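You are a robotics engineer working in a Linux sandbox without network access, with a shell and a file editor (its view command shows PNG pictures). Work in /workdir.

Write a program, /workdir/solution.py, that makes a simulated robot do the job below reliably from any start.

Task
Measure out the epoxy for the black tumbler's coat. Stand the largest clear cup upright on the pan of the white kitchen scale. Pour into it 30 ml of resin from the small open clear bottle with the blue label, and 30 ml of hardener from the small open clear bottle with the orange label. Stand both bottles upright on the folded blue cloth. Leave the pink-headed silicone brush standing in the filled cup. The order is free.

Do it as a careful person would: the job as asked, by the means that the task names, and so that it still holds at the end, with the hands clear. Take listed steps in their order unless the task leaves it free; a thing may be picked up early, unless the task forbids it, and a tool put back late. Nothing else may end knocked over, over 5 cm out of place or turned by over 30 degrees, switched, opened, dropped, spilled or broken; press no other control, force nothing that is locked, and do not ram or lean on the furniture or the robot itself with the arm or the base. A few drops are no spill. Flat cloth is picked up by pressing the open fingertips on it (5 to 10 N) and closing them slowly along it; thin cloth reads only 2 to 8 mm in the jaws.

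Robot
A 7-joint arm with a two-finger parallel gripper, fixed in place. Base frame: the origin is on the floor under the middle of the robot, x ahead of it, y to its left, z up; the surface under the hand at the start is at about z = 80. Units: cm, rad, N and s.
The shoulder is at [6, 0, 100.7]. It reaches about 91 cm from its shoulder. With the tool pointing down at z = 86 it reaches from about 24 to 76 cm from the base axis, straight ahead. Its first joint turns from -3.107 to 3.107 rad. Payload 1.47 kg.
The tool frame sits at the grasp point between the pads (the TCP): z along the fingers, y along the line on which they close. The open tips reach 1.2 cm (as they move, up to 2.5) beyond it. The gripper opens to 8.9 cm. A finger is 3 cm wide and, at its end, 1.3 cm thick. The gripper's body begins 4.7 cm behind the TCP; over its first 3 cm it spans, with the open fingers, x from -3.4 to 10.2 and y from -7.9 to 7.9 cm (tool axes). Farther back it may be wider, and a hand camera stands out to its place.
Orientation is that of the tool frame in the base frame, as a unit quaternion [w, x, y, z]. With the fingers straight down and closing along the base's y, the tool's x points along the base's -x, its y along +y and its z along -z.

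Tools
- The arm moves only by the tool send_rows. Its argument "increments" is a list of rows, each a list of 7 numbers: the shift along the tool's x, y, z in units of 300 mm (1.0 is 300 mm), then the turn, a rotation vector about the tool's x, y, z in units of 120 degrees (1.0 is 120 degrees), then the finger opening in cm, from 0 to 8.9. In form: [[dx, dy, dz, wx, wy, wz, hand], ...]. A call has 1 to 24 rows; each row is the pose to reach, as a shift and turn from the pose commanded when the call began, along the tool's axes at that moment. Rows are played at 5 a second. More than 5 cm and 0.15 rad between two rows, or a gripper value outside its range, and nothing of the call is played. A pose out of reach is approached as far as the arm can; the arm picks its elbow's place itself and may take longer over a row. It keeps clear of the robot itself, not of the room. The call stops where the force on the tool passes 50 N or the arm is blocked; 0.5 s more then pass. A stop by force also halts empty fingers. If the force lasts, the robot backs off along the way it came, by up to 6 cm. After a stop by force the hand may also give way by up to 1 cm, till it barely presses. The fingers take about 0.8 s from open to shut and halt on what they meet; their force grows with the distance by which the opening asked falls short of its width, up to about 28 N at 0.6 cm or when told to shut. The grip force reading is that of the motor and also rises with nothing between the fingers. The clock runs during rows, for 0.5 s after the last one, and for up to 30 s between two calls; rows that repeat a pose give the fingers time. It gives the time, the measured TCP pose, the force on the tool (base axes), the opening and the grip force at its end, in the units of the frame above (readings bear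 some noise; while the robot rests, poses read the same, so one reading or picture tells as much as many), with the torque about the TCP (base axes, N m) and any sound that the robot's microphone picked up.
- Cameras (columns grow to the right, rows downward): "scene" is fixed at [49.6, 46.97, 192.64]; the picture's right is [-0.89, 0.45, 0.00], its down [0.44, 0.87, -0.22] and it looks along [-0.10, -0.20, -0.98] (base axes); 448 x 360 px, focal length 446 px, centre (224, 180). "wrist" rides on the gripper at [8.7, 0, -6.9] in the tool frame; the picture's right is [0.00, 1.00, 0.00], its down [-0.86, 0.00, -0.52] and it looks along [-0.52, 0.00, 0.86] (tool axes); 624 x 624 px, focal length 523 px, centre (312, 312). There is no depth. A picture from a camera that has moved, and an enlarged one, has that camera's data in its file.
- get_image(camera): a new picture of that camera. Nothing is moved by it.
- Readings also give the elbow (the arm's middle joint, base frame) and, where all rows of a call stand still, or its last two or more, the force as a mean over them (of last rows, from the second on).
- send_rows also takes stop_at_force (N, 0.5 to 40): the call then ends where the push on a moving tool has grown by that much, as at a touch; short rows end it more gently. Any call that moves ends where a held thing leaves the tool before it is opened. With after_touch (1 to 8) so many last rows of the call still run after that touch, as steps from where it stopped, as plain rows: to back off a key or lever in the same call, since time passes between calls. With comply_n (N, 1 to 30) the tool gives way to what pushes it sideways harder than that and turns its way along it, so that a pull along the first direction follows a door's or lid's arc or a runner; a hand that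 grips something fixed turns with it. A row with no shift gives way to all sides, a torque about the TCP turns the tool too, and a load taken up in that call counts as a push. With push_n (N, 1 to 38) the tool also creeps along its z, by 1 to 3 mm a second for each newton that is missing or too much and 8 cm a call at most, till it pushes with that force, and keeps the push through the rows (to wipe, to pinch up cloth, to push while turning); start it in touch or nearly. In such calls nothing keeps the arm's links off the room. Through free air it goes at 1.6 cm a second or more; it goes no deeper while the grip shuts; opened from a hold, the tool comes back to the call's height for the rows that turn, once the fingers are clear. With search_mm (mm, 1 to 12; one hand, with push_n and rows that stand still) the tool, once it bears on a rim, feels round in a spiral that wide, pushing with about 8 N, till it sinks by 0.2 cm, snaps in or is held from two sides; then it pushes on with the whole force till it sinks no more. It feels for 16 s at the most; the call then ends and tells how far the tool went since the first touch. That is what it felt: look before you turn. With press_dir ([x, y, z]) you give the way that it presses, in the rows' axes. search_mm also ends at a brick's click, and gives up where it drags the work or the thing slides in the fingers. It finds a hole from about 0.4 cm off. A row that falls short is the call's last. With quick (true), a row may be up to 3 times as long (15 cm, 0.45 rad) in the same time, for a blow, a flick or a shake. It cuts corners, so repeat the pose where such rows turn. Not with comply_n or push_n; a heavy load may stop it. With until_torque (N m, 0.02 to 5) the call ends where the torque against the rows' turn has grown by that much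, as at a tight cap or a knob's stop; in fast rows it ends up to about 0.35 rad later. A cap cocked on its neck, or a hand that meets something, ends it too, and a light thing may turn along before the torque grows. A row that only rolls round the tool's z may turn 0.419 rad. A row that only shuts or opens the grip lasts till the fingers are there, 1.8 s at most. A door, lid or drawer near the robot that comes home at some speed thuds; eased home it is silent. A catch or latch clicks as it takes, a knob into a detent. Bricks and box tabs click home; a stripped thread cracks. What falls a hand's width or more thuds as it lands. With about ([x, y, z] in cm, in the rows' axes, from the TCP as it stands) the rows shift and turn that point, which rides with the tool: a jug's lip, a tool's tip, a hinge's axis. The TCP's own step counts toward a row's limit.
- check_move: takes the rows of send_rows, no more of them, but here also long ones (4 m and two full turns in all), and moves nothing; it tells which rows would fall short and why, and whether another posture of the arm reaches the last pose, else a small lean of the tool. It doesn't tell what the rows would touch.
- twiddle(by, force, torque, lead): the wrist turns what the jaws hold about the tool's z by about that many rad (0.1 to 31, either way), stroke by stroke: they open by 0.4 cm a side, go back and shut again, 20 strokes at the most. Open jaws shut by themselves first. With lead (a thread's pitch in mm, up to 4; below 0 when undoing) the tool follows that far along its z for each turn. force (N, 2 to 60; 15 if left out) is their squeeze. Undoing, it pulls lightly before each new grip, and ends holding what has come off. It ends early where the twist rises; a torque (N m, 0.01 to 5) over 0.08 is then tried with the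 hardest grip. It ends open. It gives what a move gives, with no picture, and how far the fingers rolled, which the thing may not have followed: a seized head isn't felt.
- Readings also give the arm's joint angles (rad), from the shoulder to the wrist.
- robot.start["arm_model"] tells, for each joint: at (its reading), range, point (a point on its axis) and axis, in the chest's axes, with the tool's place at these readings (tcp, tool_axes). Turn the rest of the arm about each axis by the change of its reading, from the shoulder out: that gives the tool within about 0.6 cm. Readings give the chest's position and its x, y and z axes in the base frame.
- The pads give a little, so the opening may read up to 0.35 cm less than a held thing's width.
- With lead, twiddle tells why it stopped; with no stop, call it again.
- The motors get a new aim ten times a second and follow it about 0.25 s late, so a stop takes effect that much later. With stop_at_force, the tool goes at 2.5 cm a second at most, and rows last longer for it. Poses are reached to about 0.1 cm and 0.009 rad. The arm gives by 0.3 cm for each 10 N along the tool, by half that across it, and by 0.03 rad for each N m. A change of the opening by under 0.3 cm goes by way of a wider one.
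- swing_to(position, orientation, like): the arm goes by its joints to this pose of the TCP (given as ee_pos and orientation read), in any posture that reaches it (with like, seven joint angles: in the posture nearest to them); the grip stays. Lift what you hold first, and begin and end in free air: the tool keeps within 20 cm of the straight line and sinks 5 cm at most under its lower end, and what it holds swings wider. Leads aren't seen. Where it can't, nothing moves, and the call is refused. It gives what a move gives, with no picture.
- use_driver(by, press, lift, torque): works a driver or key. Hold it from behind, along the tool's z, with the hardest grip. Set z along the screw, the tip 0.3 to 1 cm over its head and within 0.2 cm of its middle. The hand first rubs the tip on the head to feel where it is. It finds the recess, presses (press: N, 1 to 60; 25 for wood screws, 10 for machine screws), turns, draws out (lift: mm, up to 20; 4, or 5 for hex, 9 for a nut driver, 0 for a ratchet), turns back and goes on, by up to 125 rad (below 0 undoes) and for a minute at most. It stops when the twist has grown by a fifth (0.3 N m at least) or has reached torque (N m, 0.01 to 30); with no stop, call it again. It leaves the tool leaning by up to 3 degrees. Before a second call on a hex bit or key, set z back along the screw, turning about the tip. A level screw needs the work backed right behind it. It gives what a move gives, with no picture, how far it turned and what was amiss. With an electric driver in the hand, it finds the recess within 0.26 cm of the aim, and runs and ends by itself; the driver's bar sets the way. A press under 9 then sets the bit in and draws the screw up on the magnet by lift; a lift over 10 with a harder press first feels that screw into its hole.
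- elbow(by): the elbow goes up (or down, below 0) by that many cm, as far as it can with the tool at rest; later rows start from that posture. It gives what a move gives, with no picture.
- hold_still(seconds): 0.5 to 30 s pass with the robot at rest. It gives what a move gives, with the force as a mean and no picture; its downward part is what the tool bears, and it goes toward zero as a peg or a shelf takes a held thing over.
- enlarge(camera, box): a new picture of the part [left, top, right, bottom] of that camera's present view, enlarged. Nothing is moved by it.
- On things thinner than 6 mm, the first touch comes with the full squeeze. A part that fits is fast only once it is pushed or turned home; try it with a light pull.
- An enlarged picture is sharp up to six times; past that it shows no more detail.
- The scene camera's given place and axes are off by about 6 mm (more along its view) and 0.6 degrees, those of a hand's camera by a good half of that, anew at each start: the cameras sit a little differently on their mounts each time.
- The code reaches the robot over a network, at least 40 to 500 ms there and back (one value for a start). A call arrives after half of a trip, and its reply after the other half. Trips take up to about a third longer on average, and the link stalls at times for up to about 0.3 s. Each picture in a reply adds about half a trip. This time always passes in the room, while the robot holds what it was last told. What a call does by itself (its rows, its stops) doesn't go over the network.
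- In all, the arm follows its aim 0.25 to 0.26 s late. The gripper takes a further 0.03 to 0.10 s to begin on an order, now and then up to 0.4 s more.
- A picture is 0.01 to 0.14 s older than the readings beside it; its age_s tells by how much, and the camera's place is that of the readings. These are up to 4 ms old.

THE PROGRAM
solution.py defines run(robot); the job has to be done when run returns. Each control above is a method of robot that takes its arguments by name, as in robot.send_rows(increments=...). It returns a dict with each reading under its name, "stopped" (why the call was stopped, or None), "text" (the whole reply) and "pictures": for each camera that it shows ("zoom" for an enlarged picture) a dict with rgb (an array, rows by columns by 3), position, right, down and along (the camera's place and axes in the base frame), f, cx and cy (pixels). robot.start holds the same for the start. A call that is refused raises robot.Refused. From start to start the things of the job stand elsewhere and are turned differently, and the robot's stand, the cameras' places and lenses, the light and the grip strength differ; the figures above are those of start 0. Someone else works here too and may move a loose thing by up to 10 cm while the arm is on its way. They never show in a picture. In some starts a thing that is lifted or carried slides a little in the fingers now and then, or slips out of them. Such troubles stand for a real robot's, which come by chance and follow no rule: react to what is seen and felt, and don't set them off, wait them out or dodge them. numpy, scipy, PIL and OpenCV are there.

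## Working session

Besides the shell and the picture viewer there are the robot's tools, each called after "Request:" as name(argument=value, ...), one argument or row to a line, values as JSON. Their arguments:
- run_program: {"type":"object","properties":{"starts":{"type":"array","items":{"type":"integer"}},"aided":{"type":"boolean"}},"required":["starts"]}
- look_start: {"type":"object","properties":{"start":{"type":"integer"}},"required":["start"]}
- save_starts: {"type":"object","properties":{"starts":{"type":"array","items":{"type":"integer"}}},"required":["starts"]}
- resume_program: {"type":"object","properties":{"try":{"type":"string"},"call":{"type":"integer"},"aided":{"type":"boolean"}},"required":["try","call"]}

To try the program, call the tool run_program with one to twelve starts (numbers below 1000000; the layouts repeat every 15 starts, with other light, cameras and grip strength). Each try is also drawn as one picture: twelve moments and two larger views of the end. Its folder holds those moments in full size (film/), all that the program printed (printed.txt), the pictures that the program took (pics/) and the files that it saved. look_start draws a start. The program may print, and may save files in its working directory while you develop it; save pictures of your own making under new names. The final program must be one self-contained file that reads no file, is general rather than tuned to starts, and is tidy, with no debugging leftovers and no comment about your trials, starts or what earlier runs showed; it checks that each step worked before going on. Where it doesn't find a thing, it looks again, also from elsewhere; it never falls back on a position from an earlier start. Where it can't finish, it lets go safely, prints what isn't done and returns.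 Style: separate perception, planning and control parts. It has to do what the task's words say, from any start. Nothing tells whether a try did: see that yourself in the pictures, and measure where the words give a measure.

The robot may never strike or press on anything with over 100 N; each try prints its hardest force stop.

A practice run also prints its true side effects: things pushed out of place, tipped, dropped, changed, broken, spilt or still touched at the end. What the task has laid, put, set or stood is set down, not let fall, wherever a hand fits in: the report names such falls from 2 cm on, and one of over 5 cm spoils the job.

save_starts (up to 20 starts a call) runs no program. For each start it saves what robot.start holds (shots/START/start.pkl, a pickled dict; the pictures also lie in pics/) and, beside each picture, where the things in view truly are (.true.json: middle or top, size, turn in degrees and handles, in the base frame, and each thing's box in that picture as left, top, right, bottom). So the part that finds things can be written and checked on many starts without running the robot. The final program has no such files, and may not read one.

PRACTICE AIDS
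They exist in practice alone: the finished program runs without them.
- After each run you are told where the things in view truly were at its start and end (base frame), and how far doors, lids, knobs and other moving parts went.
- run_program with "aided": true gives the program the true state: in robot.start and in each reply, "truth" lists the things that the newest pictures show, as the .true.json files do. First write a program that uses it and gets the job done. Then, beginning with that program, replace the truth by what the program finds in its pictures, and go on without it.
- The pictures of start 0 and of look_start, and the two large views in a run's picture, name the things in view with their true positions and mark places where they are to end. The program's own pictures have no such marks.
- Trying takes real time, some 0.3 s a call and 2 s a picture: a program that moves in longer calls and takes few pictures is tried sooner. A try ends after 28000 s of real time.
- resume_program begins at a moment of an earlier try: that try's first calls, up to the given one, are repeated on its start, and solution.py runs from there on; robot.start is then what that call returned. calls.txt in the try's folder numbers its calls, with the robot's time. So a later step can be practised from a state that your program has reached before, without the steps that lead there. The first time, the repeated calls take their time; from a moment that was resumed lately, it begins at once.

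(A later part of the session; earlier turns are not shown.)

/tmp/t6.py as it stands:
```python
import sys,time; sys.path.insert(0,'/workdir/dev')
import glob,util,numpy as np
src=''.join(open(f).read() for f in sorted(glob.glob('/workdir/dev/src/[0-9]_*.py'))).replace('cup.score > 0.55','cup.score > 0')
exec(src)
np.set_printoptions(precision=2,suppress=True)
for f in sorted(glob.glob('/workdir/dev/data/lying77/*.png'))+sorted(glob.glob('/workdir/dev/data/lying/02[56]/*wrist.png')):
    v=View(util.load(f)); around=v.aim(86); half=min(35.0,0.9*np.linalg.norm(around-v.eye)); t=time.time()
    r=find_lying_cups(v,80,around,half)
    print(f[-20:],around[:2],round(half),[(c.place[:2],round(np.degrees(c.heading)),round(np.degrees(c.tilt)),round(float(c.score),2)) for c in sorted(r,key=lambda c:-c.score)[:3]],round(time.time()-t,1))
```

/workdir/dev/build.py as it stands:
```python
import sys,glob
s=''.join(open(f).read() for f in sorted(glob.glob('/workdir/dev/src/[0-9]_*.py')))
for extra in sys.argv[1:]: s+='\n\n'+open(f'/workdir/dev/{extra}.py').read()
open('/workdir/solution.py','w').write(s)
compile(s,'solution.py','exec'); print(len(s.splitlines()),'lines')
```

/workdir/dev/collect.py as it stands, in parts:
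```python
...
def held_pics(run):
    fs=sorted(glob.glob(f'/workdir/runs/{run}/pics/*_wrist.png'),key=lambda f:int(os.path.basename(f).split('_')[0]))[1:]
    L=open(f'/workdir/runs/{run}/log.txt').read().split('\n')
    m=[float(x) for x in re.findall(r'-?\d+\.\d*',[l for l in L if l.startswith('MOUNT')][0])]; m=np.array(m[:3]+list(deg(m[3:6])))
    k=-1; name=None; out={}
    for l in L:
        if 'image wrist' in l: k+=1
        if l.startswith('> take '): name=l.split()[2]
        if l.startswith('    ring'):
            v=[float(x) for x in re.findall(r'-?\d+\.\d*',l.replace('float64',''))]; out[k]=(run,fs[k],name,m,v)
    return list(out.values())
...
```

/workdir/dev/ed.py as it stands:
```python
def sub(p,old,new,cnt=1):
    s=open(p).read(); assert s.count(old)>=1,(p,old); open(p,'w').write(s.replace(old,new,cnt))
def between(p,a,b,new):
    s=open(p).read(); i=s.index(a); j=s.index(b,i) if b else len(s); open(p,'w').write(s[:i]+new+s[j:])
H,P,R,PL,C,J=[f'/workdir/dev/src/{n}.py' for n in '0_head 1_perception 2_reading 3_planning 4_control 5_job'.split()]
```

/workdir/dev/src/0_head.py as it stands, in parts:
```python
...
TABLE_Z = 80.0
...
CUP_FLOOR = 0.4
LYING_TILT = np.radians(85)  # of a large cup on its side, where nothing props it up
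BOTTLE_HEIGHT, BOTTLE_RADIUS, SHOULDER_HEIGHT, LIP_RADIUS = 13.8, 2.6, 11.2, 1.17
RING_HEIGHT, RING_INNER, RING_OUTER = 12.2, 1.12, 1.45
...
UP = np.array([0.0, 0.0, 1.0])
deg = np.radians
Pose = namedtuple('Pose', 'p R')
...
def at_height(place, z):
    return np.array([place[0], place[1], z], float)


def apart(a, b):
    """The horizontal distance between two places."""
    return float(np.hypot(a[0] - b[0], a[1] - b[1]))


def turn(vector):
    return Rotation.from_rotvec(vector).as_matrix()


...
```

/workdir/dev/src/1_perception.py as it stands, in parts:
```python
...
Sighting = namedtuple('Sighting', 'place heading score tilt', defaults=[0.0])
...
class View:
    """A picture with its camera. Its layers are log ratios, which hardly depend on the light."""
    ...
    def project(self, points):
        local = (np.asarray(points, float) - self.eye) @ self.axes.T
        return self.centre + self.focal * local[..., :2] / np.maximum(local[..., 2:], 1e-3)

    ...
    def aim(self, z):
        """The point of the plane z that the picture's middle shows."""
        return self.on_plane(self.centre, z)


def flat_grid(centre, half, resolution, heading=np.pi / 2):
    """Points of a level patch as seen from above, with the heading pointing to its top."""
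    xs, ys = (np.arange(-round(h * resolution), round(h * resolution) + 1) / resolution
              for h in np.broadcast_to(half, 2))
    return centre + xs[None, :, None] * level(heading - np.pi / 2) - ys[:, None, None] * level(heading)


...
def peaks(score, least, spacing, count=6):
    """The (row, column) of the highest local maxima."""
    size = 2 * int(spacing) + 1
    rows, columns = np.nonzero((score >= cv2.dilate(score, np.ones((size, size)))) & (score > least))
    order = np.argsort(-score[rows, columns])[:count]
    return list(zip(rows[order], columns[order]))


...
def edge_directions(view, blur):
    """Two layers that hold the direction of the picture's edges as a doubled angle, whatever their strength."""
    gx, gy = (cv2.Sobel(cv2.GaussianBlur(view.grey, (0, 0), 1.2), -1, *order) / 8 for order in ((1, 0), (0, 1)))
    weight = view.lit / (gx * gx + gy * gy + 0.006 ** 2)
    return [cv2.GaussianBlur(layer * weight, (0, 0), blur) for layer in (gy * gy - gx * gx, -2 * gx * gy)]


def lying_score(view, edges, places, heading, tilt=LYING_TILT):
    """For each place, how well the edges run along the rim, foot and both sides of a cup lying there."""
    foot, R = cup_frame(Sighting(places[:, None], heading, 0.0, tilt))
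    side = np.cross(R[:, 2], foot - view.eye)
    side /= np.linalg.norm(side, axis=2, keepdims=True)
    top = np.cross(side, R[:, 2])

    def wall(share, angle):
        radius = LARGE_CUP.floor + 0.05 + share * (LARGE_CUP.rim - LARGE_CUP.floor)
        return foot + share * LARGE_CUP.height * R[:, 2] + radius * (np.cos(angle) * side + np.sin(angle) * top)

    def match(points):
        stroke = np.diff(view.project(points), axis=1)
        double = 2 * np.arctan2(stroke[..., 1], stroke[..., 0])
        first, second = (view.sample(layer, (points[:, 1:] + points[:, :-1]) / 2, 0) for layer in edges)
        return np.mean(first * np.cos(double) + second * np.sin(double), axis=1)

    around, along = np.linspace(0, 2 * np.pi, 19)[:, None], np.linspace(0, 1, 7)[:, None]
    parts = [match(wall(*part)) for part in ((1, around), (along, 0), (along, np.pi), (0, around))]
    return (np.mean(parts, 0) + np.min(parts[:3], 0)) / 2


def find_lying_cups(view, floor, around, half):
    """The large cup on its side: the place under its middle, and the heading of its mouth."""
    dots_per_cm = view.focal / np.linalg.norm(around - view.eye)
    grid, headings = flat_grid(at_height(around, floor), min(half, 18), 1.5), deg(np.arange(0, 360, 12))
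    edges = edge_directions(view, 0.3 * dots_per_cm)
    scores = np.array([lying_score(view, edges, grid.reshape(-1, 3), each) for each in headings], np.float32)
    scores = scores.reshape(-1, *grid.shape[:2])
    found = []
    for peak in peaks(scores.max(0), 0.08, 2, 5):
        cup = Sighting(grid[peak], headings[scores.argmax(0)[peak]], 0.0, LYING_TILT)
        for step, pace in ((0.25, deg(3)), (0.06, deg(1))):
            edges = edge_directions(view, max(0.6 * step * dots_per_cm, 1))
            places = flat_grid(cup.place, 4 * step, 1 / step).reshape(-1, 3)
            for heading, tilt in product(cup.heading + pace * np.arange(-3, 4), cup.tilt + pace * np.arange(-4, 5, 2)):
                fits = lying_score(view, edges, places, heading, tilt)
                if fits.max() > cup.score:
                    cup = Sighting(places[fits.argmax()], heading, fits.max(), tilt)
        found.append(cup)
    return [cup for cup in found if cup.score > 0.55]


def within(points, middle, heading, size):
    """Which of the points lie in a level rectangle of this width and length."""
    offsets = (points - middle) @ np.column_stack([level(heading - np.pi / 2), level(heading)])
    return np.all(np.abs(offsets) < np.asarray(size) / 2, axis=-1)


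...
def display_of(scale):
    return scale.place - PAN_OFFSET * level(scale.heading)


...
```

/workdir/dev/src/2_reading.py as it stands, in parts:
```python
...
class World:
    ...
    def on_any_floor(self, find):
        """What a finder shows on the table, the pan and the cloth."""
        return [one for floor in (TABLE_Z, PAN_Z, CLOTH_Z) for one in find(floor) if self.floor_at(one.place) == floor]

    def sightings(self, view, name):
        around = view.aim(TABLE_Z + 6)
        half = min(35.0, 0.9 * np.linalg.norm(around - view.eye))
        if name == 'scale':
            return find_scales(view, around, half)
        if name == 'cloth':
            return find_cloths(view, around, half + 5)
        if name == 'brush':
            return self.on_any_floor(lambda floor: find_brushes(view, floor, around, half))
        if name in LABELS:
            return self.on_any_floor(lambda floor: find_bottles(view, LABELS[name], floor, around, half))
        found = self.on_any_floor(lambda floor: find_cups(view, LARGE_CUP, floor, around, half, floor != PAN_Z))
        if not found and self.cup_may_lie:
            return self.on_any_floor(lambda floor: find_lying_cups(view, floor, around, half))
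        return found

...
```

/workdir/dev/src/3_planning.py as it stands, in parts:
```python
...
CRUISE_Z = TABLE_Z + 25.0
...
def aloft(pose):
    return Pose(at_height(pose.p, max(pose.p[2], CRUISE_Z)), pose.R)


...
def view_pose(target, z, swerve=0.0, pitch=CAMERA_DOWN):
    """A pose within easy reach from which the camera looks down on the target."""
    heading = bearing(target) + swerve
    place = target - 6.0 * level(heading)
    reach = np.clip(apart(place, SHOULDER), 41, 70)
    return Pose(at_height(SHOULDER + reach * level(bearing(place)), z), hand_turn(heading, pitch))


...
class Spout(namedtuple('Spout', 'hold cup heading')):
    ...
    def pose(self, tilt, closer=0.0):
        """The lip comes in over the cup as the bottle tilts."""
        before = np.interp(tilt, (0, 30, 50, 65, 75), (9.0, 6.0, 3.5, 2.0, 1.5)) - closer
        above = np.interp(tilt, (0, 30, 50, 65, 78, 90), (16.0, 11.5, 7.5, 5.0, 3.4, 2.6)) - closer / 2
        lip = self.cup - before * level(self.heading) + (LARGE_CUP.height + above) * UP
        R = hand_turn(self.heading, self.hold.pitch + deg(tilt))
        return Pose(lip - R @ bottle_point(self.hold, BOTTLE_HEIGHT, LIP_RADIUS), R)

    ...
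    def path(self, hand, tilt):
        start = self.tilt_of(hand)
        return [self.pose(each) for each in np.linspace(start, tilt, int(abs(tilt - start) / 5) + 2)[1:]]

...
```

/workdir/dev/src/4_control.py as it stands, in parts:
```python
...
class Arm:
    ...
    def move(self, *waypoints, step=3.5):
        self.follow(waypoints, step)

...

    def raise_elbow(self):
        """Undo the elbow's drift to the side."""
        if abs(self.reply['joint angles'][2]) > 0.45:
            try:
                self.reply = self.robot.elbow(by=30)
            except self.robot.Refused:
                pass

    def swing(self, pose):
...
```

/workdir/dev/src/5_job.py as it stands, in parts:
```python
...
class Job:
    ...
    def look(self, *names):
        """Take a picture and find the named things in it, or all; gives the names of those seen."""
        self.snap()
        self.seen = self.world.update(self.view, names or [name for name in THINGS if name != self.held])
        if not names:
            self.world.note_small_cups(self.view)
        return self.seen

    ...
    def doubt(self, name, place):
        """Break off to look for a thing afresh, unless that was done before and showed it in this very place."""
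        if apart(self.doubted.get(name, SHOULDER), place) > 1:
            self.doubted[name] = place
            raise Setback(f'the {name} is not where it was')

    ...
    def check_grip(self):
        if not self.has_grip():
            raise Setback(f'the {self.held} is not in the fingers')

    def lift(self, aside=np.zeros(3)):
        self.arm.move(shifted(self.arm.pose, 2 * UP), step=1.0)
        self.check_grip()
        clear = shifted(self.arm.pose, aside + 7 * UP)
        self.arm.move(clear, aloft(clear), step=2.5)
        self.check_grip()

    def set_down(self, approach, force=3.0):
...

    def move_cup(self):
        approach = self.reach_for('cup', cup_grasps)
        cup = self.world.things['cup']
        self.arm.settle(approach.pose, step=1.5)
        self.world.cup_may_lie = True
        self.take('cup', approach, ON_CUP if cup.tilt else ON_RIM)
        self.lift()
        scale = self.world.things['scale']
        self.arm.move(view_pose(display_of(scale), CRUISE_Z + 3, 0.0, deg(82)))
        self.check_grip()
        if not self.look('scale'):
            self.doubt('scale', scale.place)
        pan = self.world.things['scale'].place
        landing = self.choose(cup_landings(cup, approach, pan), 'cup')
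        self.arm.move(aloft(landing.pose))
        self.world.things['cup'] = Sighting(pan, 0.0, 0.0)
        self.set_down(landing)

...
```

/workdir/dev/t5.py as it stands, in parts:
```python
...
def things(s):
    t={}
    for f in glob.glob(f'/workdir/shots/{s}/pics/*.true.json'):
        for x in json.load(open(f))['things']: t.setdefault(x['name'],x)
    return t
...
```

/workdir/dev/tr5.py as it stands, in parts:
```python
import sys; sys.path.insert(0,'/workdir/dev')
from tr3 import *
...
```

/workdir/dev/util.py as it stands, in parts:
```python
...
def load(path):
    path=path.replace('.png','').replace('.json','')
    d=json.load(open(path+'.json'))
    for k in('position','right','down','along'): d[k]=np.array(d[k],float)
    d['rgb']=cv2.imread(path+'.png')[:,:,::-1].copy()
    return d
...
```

View /workdir/view/l77.png

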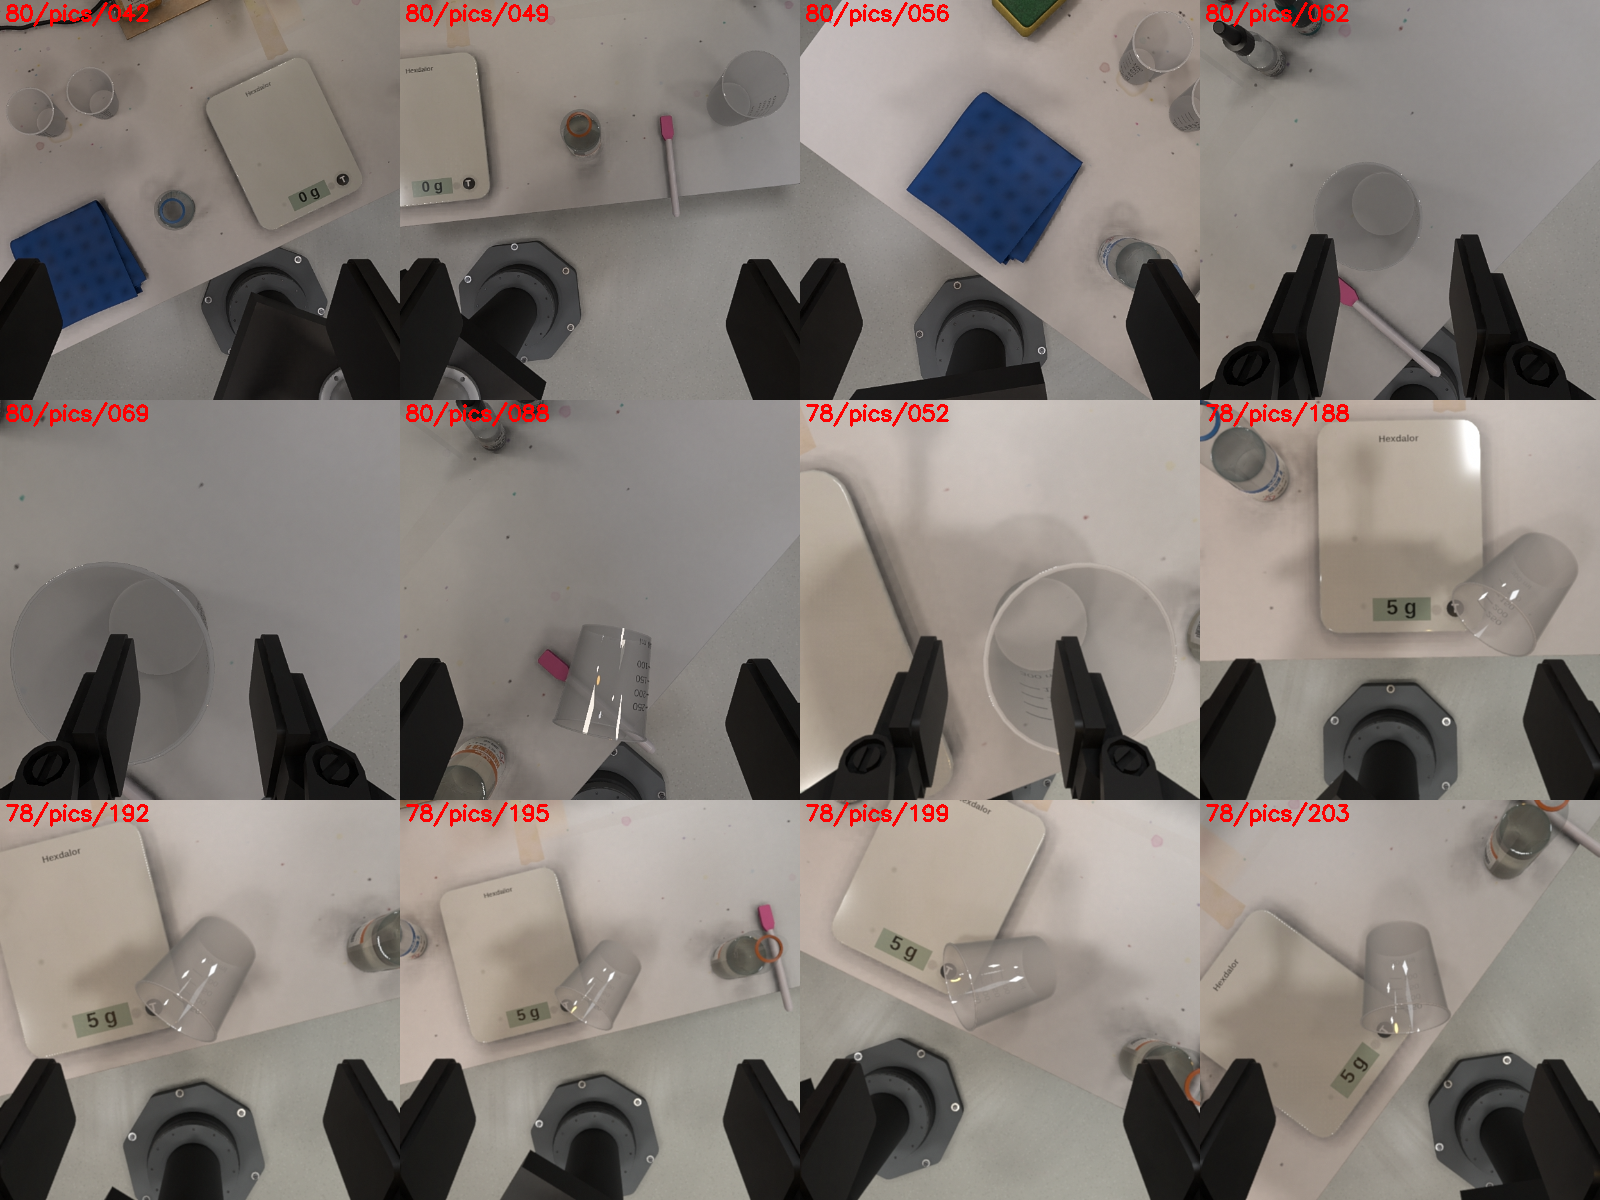

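```bash
cd /workdir; awk '/#161 image/{f=1} f' runs/029_start80/log.txt | cut -c1-200 | sed -e 's/array//g' | head -40; grep -n "send_rows\|check_move" runs/029_start80/calls.txt | tail -12 | cut -c1-200
```

```text
  #161 image wrist
    saw hardener [55.18  8.44 80.  ] s=1.00 err=0.04 | brush [65.95  1.28 80.  ] s=0.16 err=0.03 | cup [63.66 -5.52 80.  ] s=0.57 err=0.09  10.5s
> choose cup
< choose (([62.53, -5.45, 85.33]), 166, 2.03)
  #163 send_ n=24 t=670.5 p=[61.41, -7.45, 105.01] o=8.87 F=[-0.3, -1.1, 0.2] q=[ 0.19  0.24 -0.53  1.57  0.48  1.34  3.05]  
> drift cup
  #164 image wrist
    saw  (of ('cup',)) 10.5s
> doubt cup
< drift [0. 0. 0.]
  #165 send_ n=4 t=682.6 p=[61.63, -7.83, 92.0] o=8.87 F=[-0.1, -0.2, 0.3] q=[ 0.18  0.34 -0.49  1.82  0.57  1.04  2.91]  
  #166 send_ n=1 t=683.5 p=[61.44, -7.42, 91.84] o=8.87 F=[-0.3, -0.7, 0.7] q=[ 0.18  0.33 -0.49  1.84  0.58  1.03  2.9 ]  
> drift cup
  #167 image wrist
    saw  (of ('cup',)) 6.8s
> doubt cup
< drift [0. 0. 0.]
  #168 send_ n=2 t=691.5 p=[62.01, -6.67, 89.37] o=8.87 F=[0.3, -0.6, 0.1] q=[ 0.19  0.38 -0.47  1.85  0.61  0.98  2.88]  
> drift cup
  #169 image wrist
    saw  (of ('cup',)) 6.1s
> doubt cup
< drift [0. 0. 0.]
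  #170 send_ n=3 t=699.0 p=[62.4, -5.51, 85.3] o=8.87 F=[0.7, -0.4, 0.4] q=[ 0.19  0.44 -0.43  1.87  0.67  0.9   2.84]  
> take cup
  #171 send_ n=2 t=700.5 p=[62.36, -5.53, 85.35] o=7.56 F=[0.2, 0.1, 2.1] q=[ 0.19  0.44 -0.44  1.87  0.67  0.9   2.85]  
> lift
    TRUE large mixing cup [63.9 -5.7 84.3] -> [64.  -5.7 86.2] 57.0 78
  #172 send_ n=2 t=701.5 p=[62.44, -5.51, 87.3] o=7.51 F=[0.9, -0.2, 0.2] q=[ 0.19  0.41 -0.45  1.86  0.64  0.93  2.88]  
    TRUE large mixing cup [64.  -5.7 86.2] -> [ 63.9  -5.5 103.9] 57.0 77
  #173 send_ n=8 t=703.7 p=[62.41, -5.41, 104.91] o=7.51 F=[0.7, 0.5, -0.4] q=[ 0.36  0.29 -0.7   1.56  0.53  1.35  3.06]  
    TRUE large mixing cup [ 63.9  -5.5 103.9] -> [ 60.   -1.1 104.2] 31.0 73
  #174 send_ n=19 t=706.0 p=[58.68, -0.44, 105.35] o=7.51 F=[-0.1, -0.4, -0.3] q=[ 0.9   1.29 -2.1   1.71  1.54  2.13  3.06]  
> make_safe
  #175 hold_ n=0 t=707.1 p=[58.68, -0.44, 105.37] o=7.51 F=[-1.6, -0.4, -0.9] q=[ 0.9   1.29 -2.1   1.71  1.54  2.13  3.06]  
    TRUE large mixing cup [ 60.   -1.1 104.2] -> [63.6 -5.7 88.5] 57.0 78
  #176 send_ n=10 t=710.5 p=[62.11, -5.52, 89.52] o=7.51 F=[-0.4, -0.6, -0.5] q=[ 0.8   1.46 -1.82  1.78  1.71  1.95  2.57]  
    TRUE large mixing cup [63.6 -5.7 88.5] -> [63.8 -5.7 84.3] 57.0 78
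  #177 send_ n=18 t=713.9 p=[62.23, -5.55, 85.4] o=7.51 F=[-0.9, -1.1, 1.0] q=[ 0.82  1.5  -1.75  1.82  1.76  1.9   2.55] stopped in row 14: the force on the tool changed by as much as was asked; the 
  #178 send_ n=2 t=715.1 p=[62.23, -5.56, 85.4] o=8.86 F=[-0.1, 0.4, -0.5] q=[ 0.82  1.5  -1.75  1.82  1.76  1.9   2.55]  
164:164 699.0 s send_rows
165:165 700.5 s send_rows
166:166 701.5 s send_rows
167:167 703.7 s send_rows
168:168 706.0 s send_rows
170:170 710.5 s send_rows
171:171 713.9 s send_rows
172:172 715.1 s send_rows
173:173 716.5 s send_rows
174:174 718.0 s send_rows
175:175 719.7 s send_rows
176:176 720.6 s send_rows
```

```bash
cd /workdir; cat > /tmp/t7.py <<'EOF'
import sys,time,re; sys.path.insert(0,'/workdir/dev')
import glob,util,numpy as np
from multiprocessing import Pool
src=''.join(open(f).read() for f in sorted(glob.glob('/workdir/dev/src/[0-9]_*.py'))).replace('cup.score > 0.55','cup.score > 0').replace('cup.score > 0.5]','cup.score > 0]')
exec(src)
np.set_printoptions(precision=2,suppress=True)
def mount(d):
    m=[float(x) for x in re.findall(r'-?\d+\.\d*',[l for l in open(d+'/log.txt') if l.startswith('MOUNT')][0])]
    return np.array(m[:3]+list(deg(m[3:])))
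def one(a):
    f,m,true=a
    v=View(util.load(f),m); around=v.aim(86); half=min(35.0,0.9*np.linalg.norm(around-v.eye)); t=time.process_time()
    px=v.project(np.array([*true,84.5]))
    r=sorted(find_lying_cups(v,80,around,half),key=lambda c:-c.score)
    T=[c for c in r if apart(c.place,true)<1.5][:1]; F=[c for c in r if apart(c.place,true)>=1.5][:1]
    s=lambda L:' '.join(f'{c.place[:2]} h{np.degrees(c.heading)%360:.0f} t{np.degrees(c.tilt):.0f} s={c.score:.2f}' for c in L)
    return f'{f[-24:-10]} px={px.round()} TRUE {s(T):45} FALSE {s(F)} {time.process_time()-t:.1f}s'
jobs=[]
for d,true,a,b in(('/workdir/dev/data/029_80',(63.7,-5.4),19,42),('/workdir/dev/data/029_78',(48.1,25.6),16,28)):
    fs=sorted(glob.glob(d+'/pics/*wrist.png'))[a:b]; jobs+=[(f,mount(d),true) for f in fs]
cv2.setNumThreads(1)
with Pool(4) as p:
    for l in p.imap(one,jobs): print(l)
EOF
OMP_NUM_THREADS=1 OPENBLAS_NUM_THREADS=1 python3 /tmp/t7.py
```

```text
29_80/pics/059 px=[323. 447.] TRUE                                               FALSE [66.01 -8.65] h127 t75 s=0.38 5.0s
29_80/pics/062 px=[290. 491.] TRUE                                               FALSE [74.29 -4.54] h70 t75 s=0.26 5.0s
29_80/pics/066 px=[261. 588.] TRUE                                               FALSE  2.8s
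29_80/pics/069 px=[245. 644.] TRUE                                               FALSE  2.1s
29_80/pics/085 px=[957. 341.] TRUE                                               FALSE [26.71 30.98] h317 t101 s=0.31 5.1s
29_80/pics/088 px=[323. 437.] TRUE                                               FALSE [63.42  1.25] h272 t83 s=0.27 5.0s
29_80/pics/091 px=[319. 401.] TRUE [63.29 -5.57] h162 t75 s=0.51                 FALSE [88.81  6.36] h113 t81 s=0.28 5.1s
29_80/pics/095 px=[219. 404.] TRUE [63.65 -5.45] h165 t77 s=0.43                 FALSE [64.09 -3.03] h1 t91 s=0.26 5.0s
29_80/pics/099 px=[421. 386.] TRUE [63.34 -5.33] h162 t69 s=0.46                 FALSE [63.23 -3.08] h3 t69 s=0.28 4.9s
29_80/pics/102 px=[1078. 1095.] TRUE                                               FALSE [21.76 72.05] h225 t71 s=0.42 4.8s
29_80/pics/105 px=[968. 715.] TRUE                                               FALSE [50.04 64.64] h319 t85 s=0.35 4.5s
29_80/pics/108 px=[708. 439.] TRUE                                               FALSE [67.51 35.09] h135 t93 s=0.34 4.4s
29_80/pics/111 px=[387. 321.] TRUE                                               FALSE [61.73 -5.44] h166 t87 s=0.46 4.5s
29_80/pics/114 px=[ 51. 367.] TRUE                                               FALSE [63.94 -8.01] h227 t83 s=0.43 4.7s
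29_80/pics/117 px=[1051. 1483.] TRUE                                               FALSE [ 2.61 40.9 ] h141 t85 s=0.33 5.0s
29_80/pics/120 px=[1000.  991.] TRUE                                               FALSE [ 3.98 41.63] h161 t87 s=0.31 5.1s
29_80/pics/123 px=[988. 698.] TRUE                                               FALSE [28.95 38.54] h328 t71 s=0.34 5.3s
29_80/pics/125 px=[832. 397.] TRUE                                               FALSE [26.16 42.14] h238 t87 s=0.30 5.4s
29_80/pics/128 px=[554. 208.] TRUE [63.71 -5.5 ] h165 t77 s=0.55                 FALSE [55.87  1.23] h222 t81 s=0.34 4.9s
29_80/pics/130 px=[217. 167.] TRUE [63.66 -5.44] h164 t77 s=0.64                 FALSE [55.51 -0.67] h225 t93 s=0.48 4.9s
29_80/pics/133 px=[308. 270.] TRUE [63.66 -5.41] h164 t75 s=0.53                 FALSE [56.84 -0.49] h226 t87 s=0.34 5.0s
29_80/pics/135 px=[309. 281.] TRUE                                               FALSE [62.04 -5.26] h162 t85 s=0.47 4.9s
29_80/pics/139 px=[309. 271.] TRUE [63.62 -5.45] h165 t75 s=0.55                 FALSE [55.46 -0.09] h321 t91 s=0.34 5.2s
29_78/pics/188 px=[494. 296.] TRUE [48.23 25.62] h175 t69 s=0.60                 FALSE [39.39 35.47] h135 t101 s=0.33 5.1s
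29_78/pics/192 px=[313. 276.] TRUE [47.11 25.47] h184 t83 s=0.40                 FALSE [45.11 25.45] h194 t79 s=0.28 5.2s
29_78/pics/195 px=[314. 285.] TRUE [46.95 25.48] h183 t85 s=0.41                 FALSE [52.45 40.  ] h319 t91 s=0.38 5.1s
29_78/pics/199 px=[311. 277.] TRUE [48.2  25.62] h176 t69 s=0.50                 FALSE [44.08 28.02] h307 t69 s=0.28 5.0s
29_78/pics/203 px=[315. 279.] TRUE [48.3  25.61] h175 t69 s=0.50                 FALSE [52.09 35.39] h76 t99 s=0.26 5.1s
29_78/pics/206 px=[813. 679.] TRUE                                               FALSE [21.19 76.45] h63 t99 s=0.27 5.0s
29_78/pics/209 px=[577. 485.] TRUE                                               FALSE [48.09 61.7 ] h136 t81 s=0.33 4.9s
29_78/pics/212 px=[293. 423.] TRUE                                               FALSE [49.66 24.85] h348 t89 s=0.35 5.2s
29_78/pics/215 px=[ 13. 505.] TRUE                                               FALSE [60.68 10.43] h54 t73 s=0.36 5.2s
29_78/pics/218 px=[-206.  716.] TRUE                                               FALSE [ 75.25 -22.22] h308 t95 s=0.25 5.0s
29_78/pics/221 px=[952. 952.] TRUE                                               FALSE [-7.55 63.64] h304 t81 s=0.40 5.0s
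29_78/pics/224 px=[847. 602.] TRUE                                               FALSE [ 8.21 47.64] h145 t71 s=0.30 4.9s
```

```bash
cd /workdir; cat > /tmp/e.py <<'EOF'
import sys; sys.path.insert(0,'/workdir/dev')
from ed import *
sub(H,"LYING_TILT = np.radians(85)  # of a large cup on its side, where nothing props it up\n","")
sub(P,"def lying_score(view, edges, places, heading, tilt=LYING_TILT):","def lying_score(view, edges, places, heading, tilt):")
between(P,"def find_lying_cups(","def within(",'''def find_lying_cups(view, around, half):
    """The large cup on its side, flat or propped up: the place under its middle, its mouth's heading and its tilt."""
    dots_per_cm = view.focal / np.linalg.norm(around - view.eye)
    grid, turns = flat_grid(around, half, 1.5), list(product(deg(np.arange(0, 360, 12)), deg([72, 85])))
    rough, fair, fine = (edge_directions(view, max(blur * dots_per_cm, 1)) for blur in (0.3, 0.15, 0.04))
    scores = np.array([lying_score(view, rough, grid.reshape(-1, 3), *each) for each in turns], np.float32)
    scores = scores.reshape(-1, *grid.shape[:2])
    found = []
    for peak in peaks(scores.max(0), 0.08, 2, 5):
        heading, tilt = turns[scores.argmax(0)[peak]]
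        cup = Sighting(grid[peak], heading, 0.0, tilt)
        for edges, step, pace in ((fair, 0.3, deg(3)), (fair, 0.2, deg(2)), (fine, 0.06, deg(1))):
            places = flat_grid(cup.place, 4 * step, 1 / step).reshape(-1, 3)
            for heading, tilt in product(cup.heading + pace * np.arange(-3, 4), cup.tilt + pace * np.arange(-4, 5, 2)):
                fits = lying_score(view, edges, places, heading, tilt)
                if fits.max() > cup.score:
                    cup = Sighting(places[fits.argmax()], heading, fits.max(), tilt)
        found.append(cup)
    return [cup for cup in found if cup.score > 0.5]


''')
sub(R,"""            return self.on_any_floor(lambda floor: find_lying_cups(view, floor, around, half))
""","""            found = find_lying_cups(view, at_height(around, TABLE_Z), min(half, 18))
            for base in self.things.keys() & {'scale', 'cloth'}:
                found += find_lying_cups(view, self.things[base].place, 5)
""")
sub(C,"    def raise_elbow(self):",'''    def unwind(self):
        """Turn the hand about the vertical, away from the end of the wrist's travel."""
        roll = self.reply['joint angles'][6]
        if abs(roll) > 2.3:
            self.move(Pose(self.pose.p, turn(UP * np.sign(roll) * np.pi / 2) @ self.pose.R))

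    def raise_elbow(self):''')
sub(C,"""        except self.robot.Refused:
            self.move(pose)""","""        except self.robot.Refused:
            self.unwind()
            self.move(pose)""")
sub(J,"""        self.arm.move(clear, aloft(clear), step=2.5)
""","""        self.arm.move(clear, aloft(clear), step=2.5)
        self.arm.unwind()
""")
sub(J,"""        scale = self.world.things['scale']
        self.arm.move(view_pose(display_of(scale), CRUISE_Z + 3, 0.0, deg(82)))
        self.check_grip()
        if not self.look('scale'):
            self.doubt('scale', scale.place)
        pan =""","""        self.check_scale()
        pan =""")
sub(J,"    def move_cup(self):",'''    def check_scale(self):
        """Look at the scale past the held cup."""
        scale = self.world.things['scale']
        for pitch in (82, 70):
            self.arm.move(view_pose(display_of(scale), CRUISE_Z + 3, 0.0, deg(pitch)))
            self.check_grip()
            if self.look('scale'):
                return
        self.doubt('scale', scale.place)

    def move_cup(self):''')
EOF
python3 /tmp/e.py; sed -i 's/find_lying_cups(v,80,around,half)/find_lying_cups(v,at_height(around,80),min(half,18))/' /tmp/t7.py /tmp/t6.py; sed -i "s/.replace('cup.score > 0.55','cup.score > 0')/.replace('cup.score > 0.5]','cup.score > 0]')/" /tmp/t6.py;  OMP_NUM_THREADS=1 OPENBLAS_NUM_THREADS=1 python3 /tmp/t7.py; python3 /tmp/t6.py | sed -e 's/array//g'
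```

```text
29_80/pics/059 px=[323. 447.] TRUE                                               FALSE [66.01 -8.64] h127 t75 s=0.38 9.7s
29_80/pics/062 px=[290. 491.] TRUE                                               FALSE [69.38 -6.22] h11 t52 s=0.31 10.1s
29_80/pics/066 px=[261. 588.] TRUE                                               FALSE [71.55 -4.15] h298 t64 s=0.24 7.9s
29_80/pics/069 px=[245. 644.] TRUE                                               FALSE [71.12 -5.16] h313 t72 s=0.19 6.3s
29_80/pics/085 px=[957. 341.] TRUE                                               FALSE [25.88 31.46] h330 t70 s=0.28 8.9s
29_80/pics/088 px=[323. 437.] TRUE [63.27 -5.51] h162 t68 s=0.48                 FALSE [63.35  0.33] h278 t92 s=0.27 8.6s
29_80/pics/091 px=[319. 401.] TRUE [63.45 -5.39] h164 t74 s=0.51                 FALSE [54.94  9.99] h313 t68 s=0.30 7.6s
29_80/pics/095 px=[219. 404.] TRUE [63.64 -5.45] h165 t76 s=0.43                 FALSE [63.04 -3.21] h350 t60 s=0.32 7.9s
29_80/pics/099 px=[421. 386.] TRUE [63.57 -5.28] h165 t68 s=0.45                 FALSE [63.35 -3.1 ] h3 t64 s=0.31 8.0s
29_80/pics/102 px=[1078. 1095.] TRUE                                               FALSE [21.64 71.94] h226 t68 s=0.42 7.8s
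29_80/pics/105 px=[968. 715.] TRUE                                               FALSE [38.32 58.66] h251 t48 s=0.41 7.8s
29_80/pics/108 px=[708. 439.] TRUE                                               FALSE [67.44 34.21] h150 t54 s=0.42 7.6s
29_80/pics/111 px=[387. 321.] TRUE [63.57 -5.39] h165 t75 s=0.55                 FALSE [57.07 -0.11] h221 t79 s=0.38 6.5s
29_80/pics/114 px=[ 51. 367.] TRUE                                               FALSE [63.97 -7.96] h227 t83 s=0.43 6.8s
29_80/pics/117 px=[1051. 1483.] TRUE                                               FALSE [-1.75 44.89] h146 t56 s=0.33 8.9s
29_80/pics/120 px=[1000.  991.] TRUE                                               FALSE [ 4.02 41.62] h161 t87 s=0.31 8.6s
29_80/pics/123 px=[988. 698.] TRUE                                               FALSE [32.97 58.95] h66 t103 s=0.34 10.3s
29_80/pics/125 px=[832. 397.] TRUE                                               FALSE [31.33 34.55] h47 t54 s=0.37 10.4s
29_80/pics/128 px=[554. 208.] TRUE [63.63 -5.44] h165 t76 s=0.54                 FALSE [54.28  1.97] h327 t62 s=0.34 9.1s
29_80/pics/130 px=[217. 167.] TRUE [63.65 -5.45] h164 t77 s=0.64                 FALSE [55.82 -0.05] h225 t80 s=0.37 9.0s
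29_80/pics/133 px=[308. 270.] TRUE [63.66 -5.41] h164 t75 s=0.53                 FALSE [56.85 -0.5 ] h226 t87 s=0.34 9.1s
29_80/pics/135 px=[309. 281.] TRUE                                               FALSE [62.11 -5.26] h162 t83 s=0.47 8.9s
29_80/pics/139 px=[309. 271.] TRUE [63.66 -5.46] h165 t75 s=0.55                 FALSE [54.84  0.54] h326 t56 s=0.34 8.9s
29_78/pics/188 px=[494. 296.] TRUE [48.04 25.68] h175 t66 s=0.61                 FALSE [39.32 35.42] h144 t52 s=0.36 8.8s
29_78/pics/192 px=[313. 276.] TRUE [48.19 25.65] h177 t66 s=0.61                 FALSE [42.2  31.09] h316 t48 s=0.35 8.8s
29_78/pics/195 px=[314. 285.] TRUE [48.09 25.61] h176 t66 s=0.60                 FALSE [52.46 40.01] h319 t91 s=0.39 8.4s
29_78/pics/199 px=[311. 277.] TRUE [48.17 25.59] h176 t66 s=0.55                 FALSE [43.92 27.85] h312 t62 s=0.30 8.5s
29_78/pics/203 px=[315. 279.] TRUE [48.15 25.68] h176 t66 s=0.57                 FALSE [52.05 39.15] h271 t50 s=0.27 8.7s
29_78/pics/206 px=[813. 679.] TRUE                                               FALSE [28.4  74.21] h234 t48 s=0.37 8.3s
29_78/pics/209 px=[577. 485.] TRUE                                               FALSE [39.07 49.76] h54 t56 s=0.42 8.3s
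29_78/pics/212 px=[293. 423.] TRUE                                               FALSE [60.06 10.28] h75 t48 s=0.42 8.2s
29_78/pics/215 px=[ 13. 505.] TRUE                                               FALSE [60.67 10.46] h54 t74 s=0.36 8.2s
29_78/pics/218 px=[-206.  716.] TRUE                                               FALSE [ 72.76 -27.82] h167 t62 s=0.27 9.2s
29_78/pics/221 px=[952. 952.] TRUE                                               FALSE [-4.36 58.19] h138 t52 s=0.43 9.5s
29_78/pics/224 px=[847. 602.] TRUE                                               FALSE [ 4.91 51.88] h286 t52 s=0.30 9.6s
ying77/068_wrist.png [57.36 10.11] 27 [(([66.31,  6.36]), 320, 81, 0.72), (([49.3 , 15.14]), 224, 78, 0.37), (([63.83,  5.95]), 37, 78, 0.34)] 10.3
ying77/071_wrist.png [57.5  10.11] 35 [(([66.27,  6.31]), 320, 80, 0.54), (([48.92, 15.05]), 226, 81, 0.42), (([61.47,  3.07]), 45, 90, 0.38)] 8.0
ying77/075_wrist.png [58.05  8.79] 29 [(([66.26,  6.12]), 320, 80, 0.65), (([60.81,  2.36]), 36, 71, 0.38), (([49.48, 14.75]), 218, 78, 0.36)] 9.1
ying77/079_wrist.png [57.61 11.63] 29 [(([66.42,  6.39]), 320, 81, 0.67), (([65.53,  8.17]), 301, 70, 0.35), (([63.98,  6.07]), 37, 79, 0.35)] 9.7
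ying77/082_wrist.png [11.03 58.51] 35 [(([24.67, 74.93]), 225, 66, 0.49), (([29.83, 68.68]), 223, 68, 0.32), (([18.28, 66.4 ]), 164, 50, 0.27)] 6.7
ying77/085_wrist.png [37.7  49.23] 35 [(([42.36, 62.61]), 242, 62, 0.39), (([23.28, 64.1 ]), 336, 64, 0.34), (([41.1 , 58.62]), 14, 74, 0.34)] 8.8
ying77/088_wrist.png [57.04 28.54] 35 [(([70.26, 37.86]), 153, 62, 0.37), (([51.56, 18.88]), 230, 50, 0.35), (([57.18, 40.48]), 311, 68, 0.33)] 6.6
ying77/091_wrist.png [64.34  1.27] 35 [(([66.47,  6.24]), 320, 83, 0.63), (([59.05,  3.11]), 319, 85, 0.49), (([48.34, 13.49]), 218, 75, 0.3)] 10.0
ying77/094_wrist.png [64.51  5.9 ] 27 [(([66.43,  6.33]), 320, 81, 0.74), (([60.74,  2.88]), 320, 89, 0.31), (([56.68, -0.3 ]), 60, 56, 0.29)] 7.7
ying77/097_wrist.png [64.57  5.97] 35 [(([66.37,  6.21]), 320, 83, 0.69), (([49.66, 14.85]), 220, 78, 0.39), (([59.45,  3.51]), 320, 87, 0.36)] 10.3
ying77/105_wrist.png [57.89 18.71] 34 [(([66.43,  6.59]), 319, 81, 0.55), (([43.68, 21.75]), 323, 75, 0.44), (([71.26, 33.55]), 290, 62, 0.34)] 6.4
ying77/109_wrist.png [41.26 27.26] 27 [(([45.93, 37.03]), 135, 74, 0.29), (([51.3 , 18.32]), 133, 83, 0.28), (([41.41, 21.98]), 327, 70, 0.26)] 9.1
ying77/112_wrist.png [64.5   5.96] 27 [(([66.5 ,  6.33]), 320, 81, 0.74), (([60.73,  2.75]), 322, 81, 0.34), (([60.75,  2.8 ]), 321, 88, 0.33)] 6.6
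ying77/114_wrist.png [64.43  6.07] 35 [(([66.37,  6.25]), 320, 83, 0.7), (([49.67, 14.85]), 218, 78, 0.37), (([59.34,  3.59]), 321, 85, 0.36)] 7.5
ying77/122_wrist.png [57.94 18.33] 34 [(([66.48,  6.58]), 318, 81, 0.59), (([43.97, 22.08]), 318, 80, 0.42), (([59.04, 36.17]), 120, 109, 0.41)] 7.0
ying77/125_wrist.png [69.19  3.12] 12 [(([69.79,  6.58]), 266, 72, 0.35), (([67.74, 10.43]), 284, 85, 0.29), (([59.09,  0.26]), 26, 85, 0.27)] 4.0
ying77/127_wrist.png [71.23  1.57] 8 [(([66.11,  3.87]), 346, 78, 0.27), (([69.6 ,  7.37]), 277, 78, 0.27), (([68.74, 10.45]), 274, 87, 0.26)] 4.5
ng/025/059_wrist.png [74.96 -7.79] 26 [(([ 71.26, -13.06]), 252, 85, 0.74), (([65.39,  2.44]), 267, 56, 0.25), (([89.38,  2.55]), 277, 72, 0.22)] 7.1
ng/025/061_wrist.png [74.96 -7.79] 26 [(([ 71.32, -13.06]), 252, 85, 0.68), (([66.57, -7.95]), 227, 70, 0.23), (([89.38,  2.59]), 277, 72, 0.22)] 9.8
ng/025/066_wrist.png [74.67 -7.63] 28 [(([ 71.34, -13.1 ]), 252, 85, 0.67), (([88.98,  2.53]), 269, 54, 0.26), (([89.45,  5.25]), 24, 79, 0.22)] 6.1
ng/026/055_wrist.png [76.74 -9.36] 11 [] 2.9
ng/026/057_wrist.png [76.74 -9.33] 11 [(([74.21, -3.51]), 265, 68, 0.17), (([71.27, -6.35]), 324, 75, 0.17)] 4.1
ng/026/062_wrist.png [75.06 -7.79] 26 [(([ 69.73, -12.31]), 241, 85, 0.47), (([89.43,  2.51]), 277, 72, 0.23), (([88.94,  5.63]), 108, 87, 0.2)] 7.2
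```

```bash
cd /workdir; python3 dev/build.py log
```

```text
1541 lines
```

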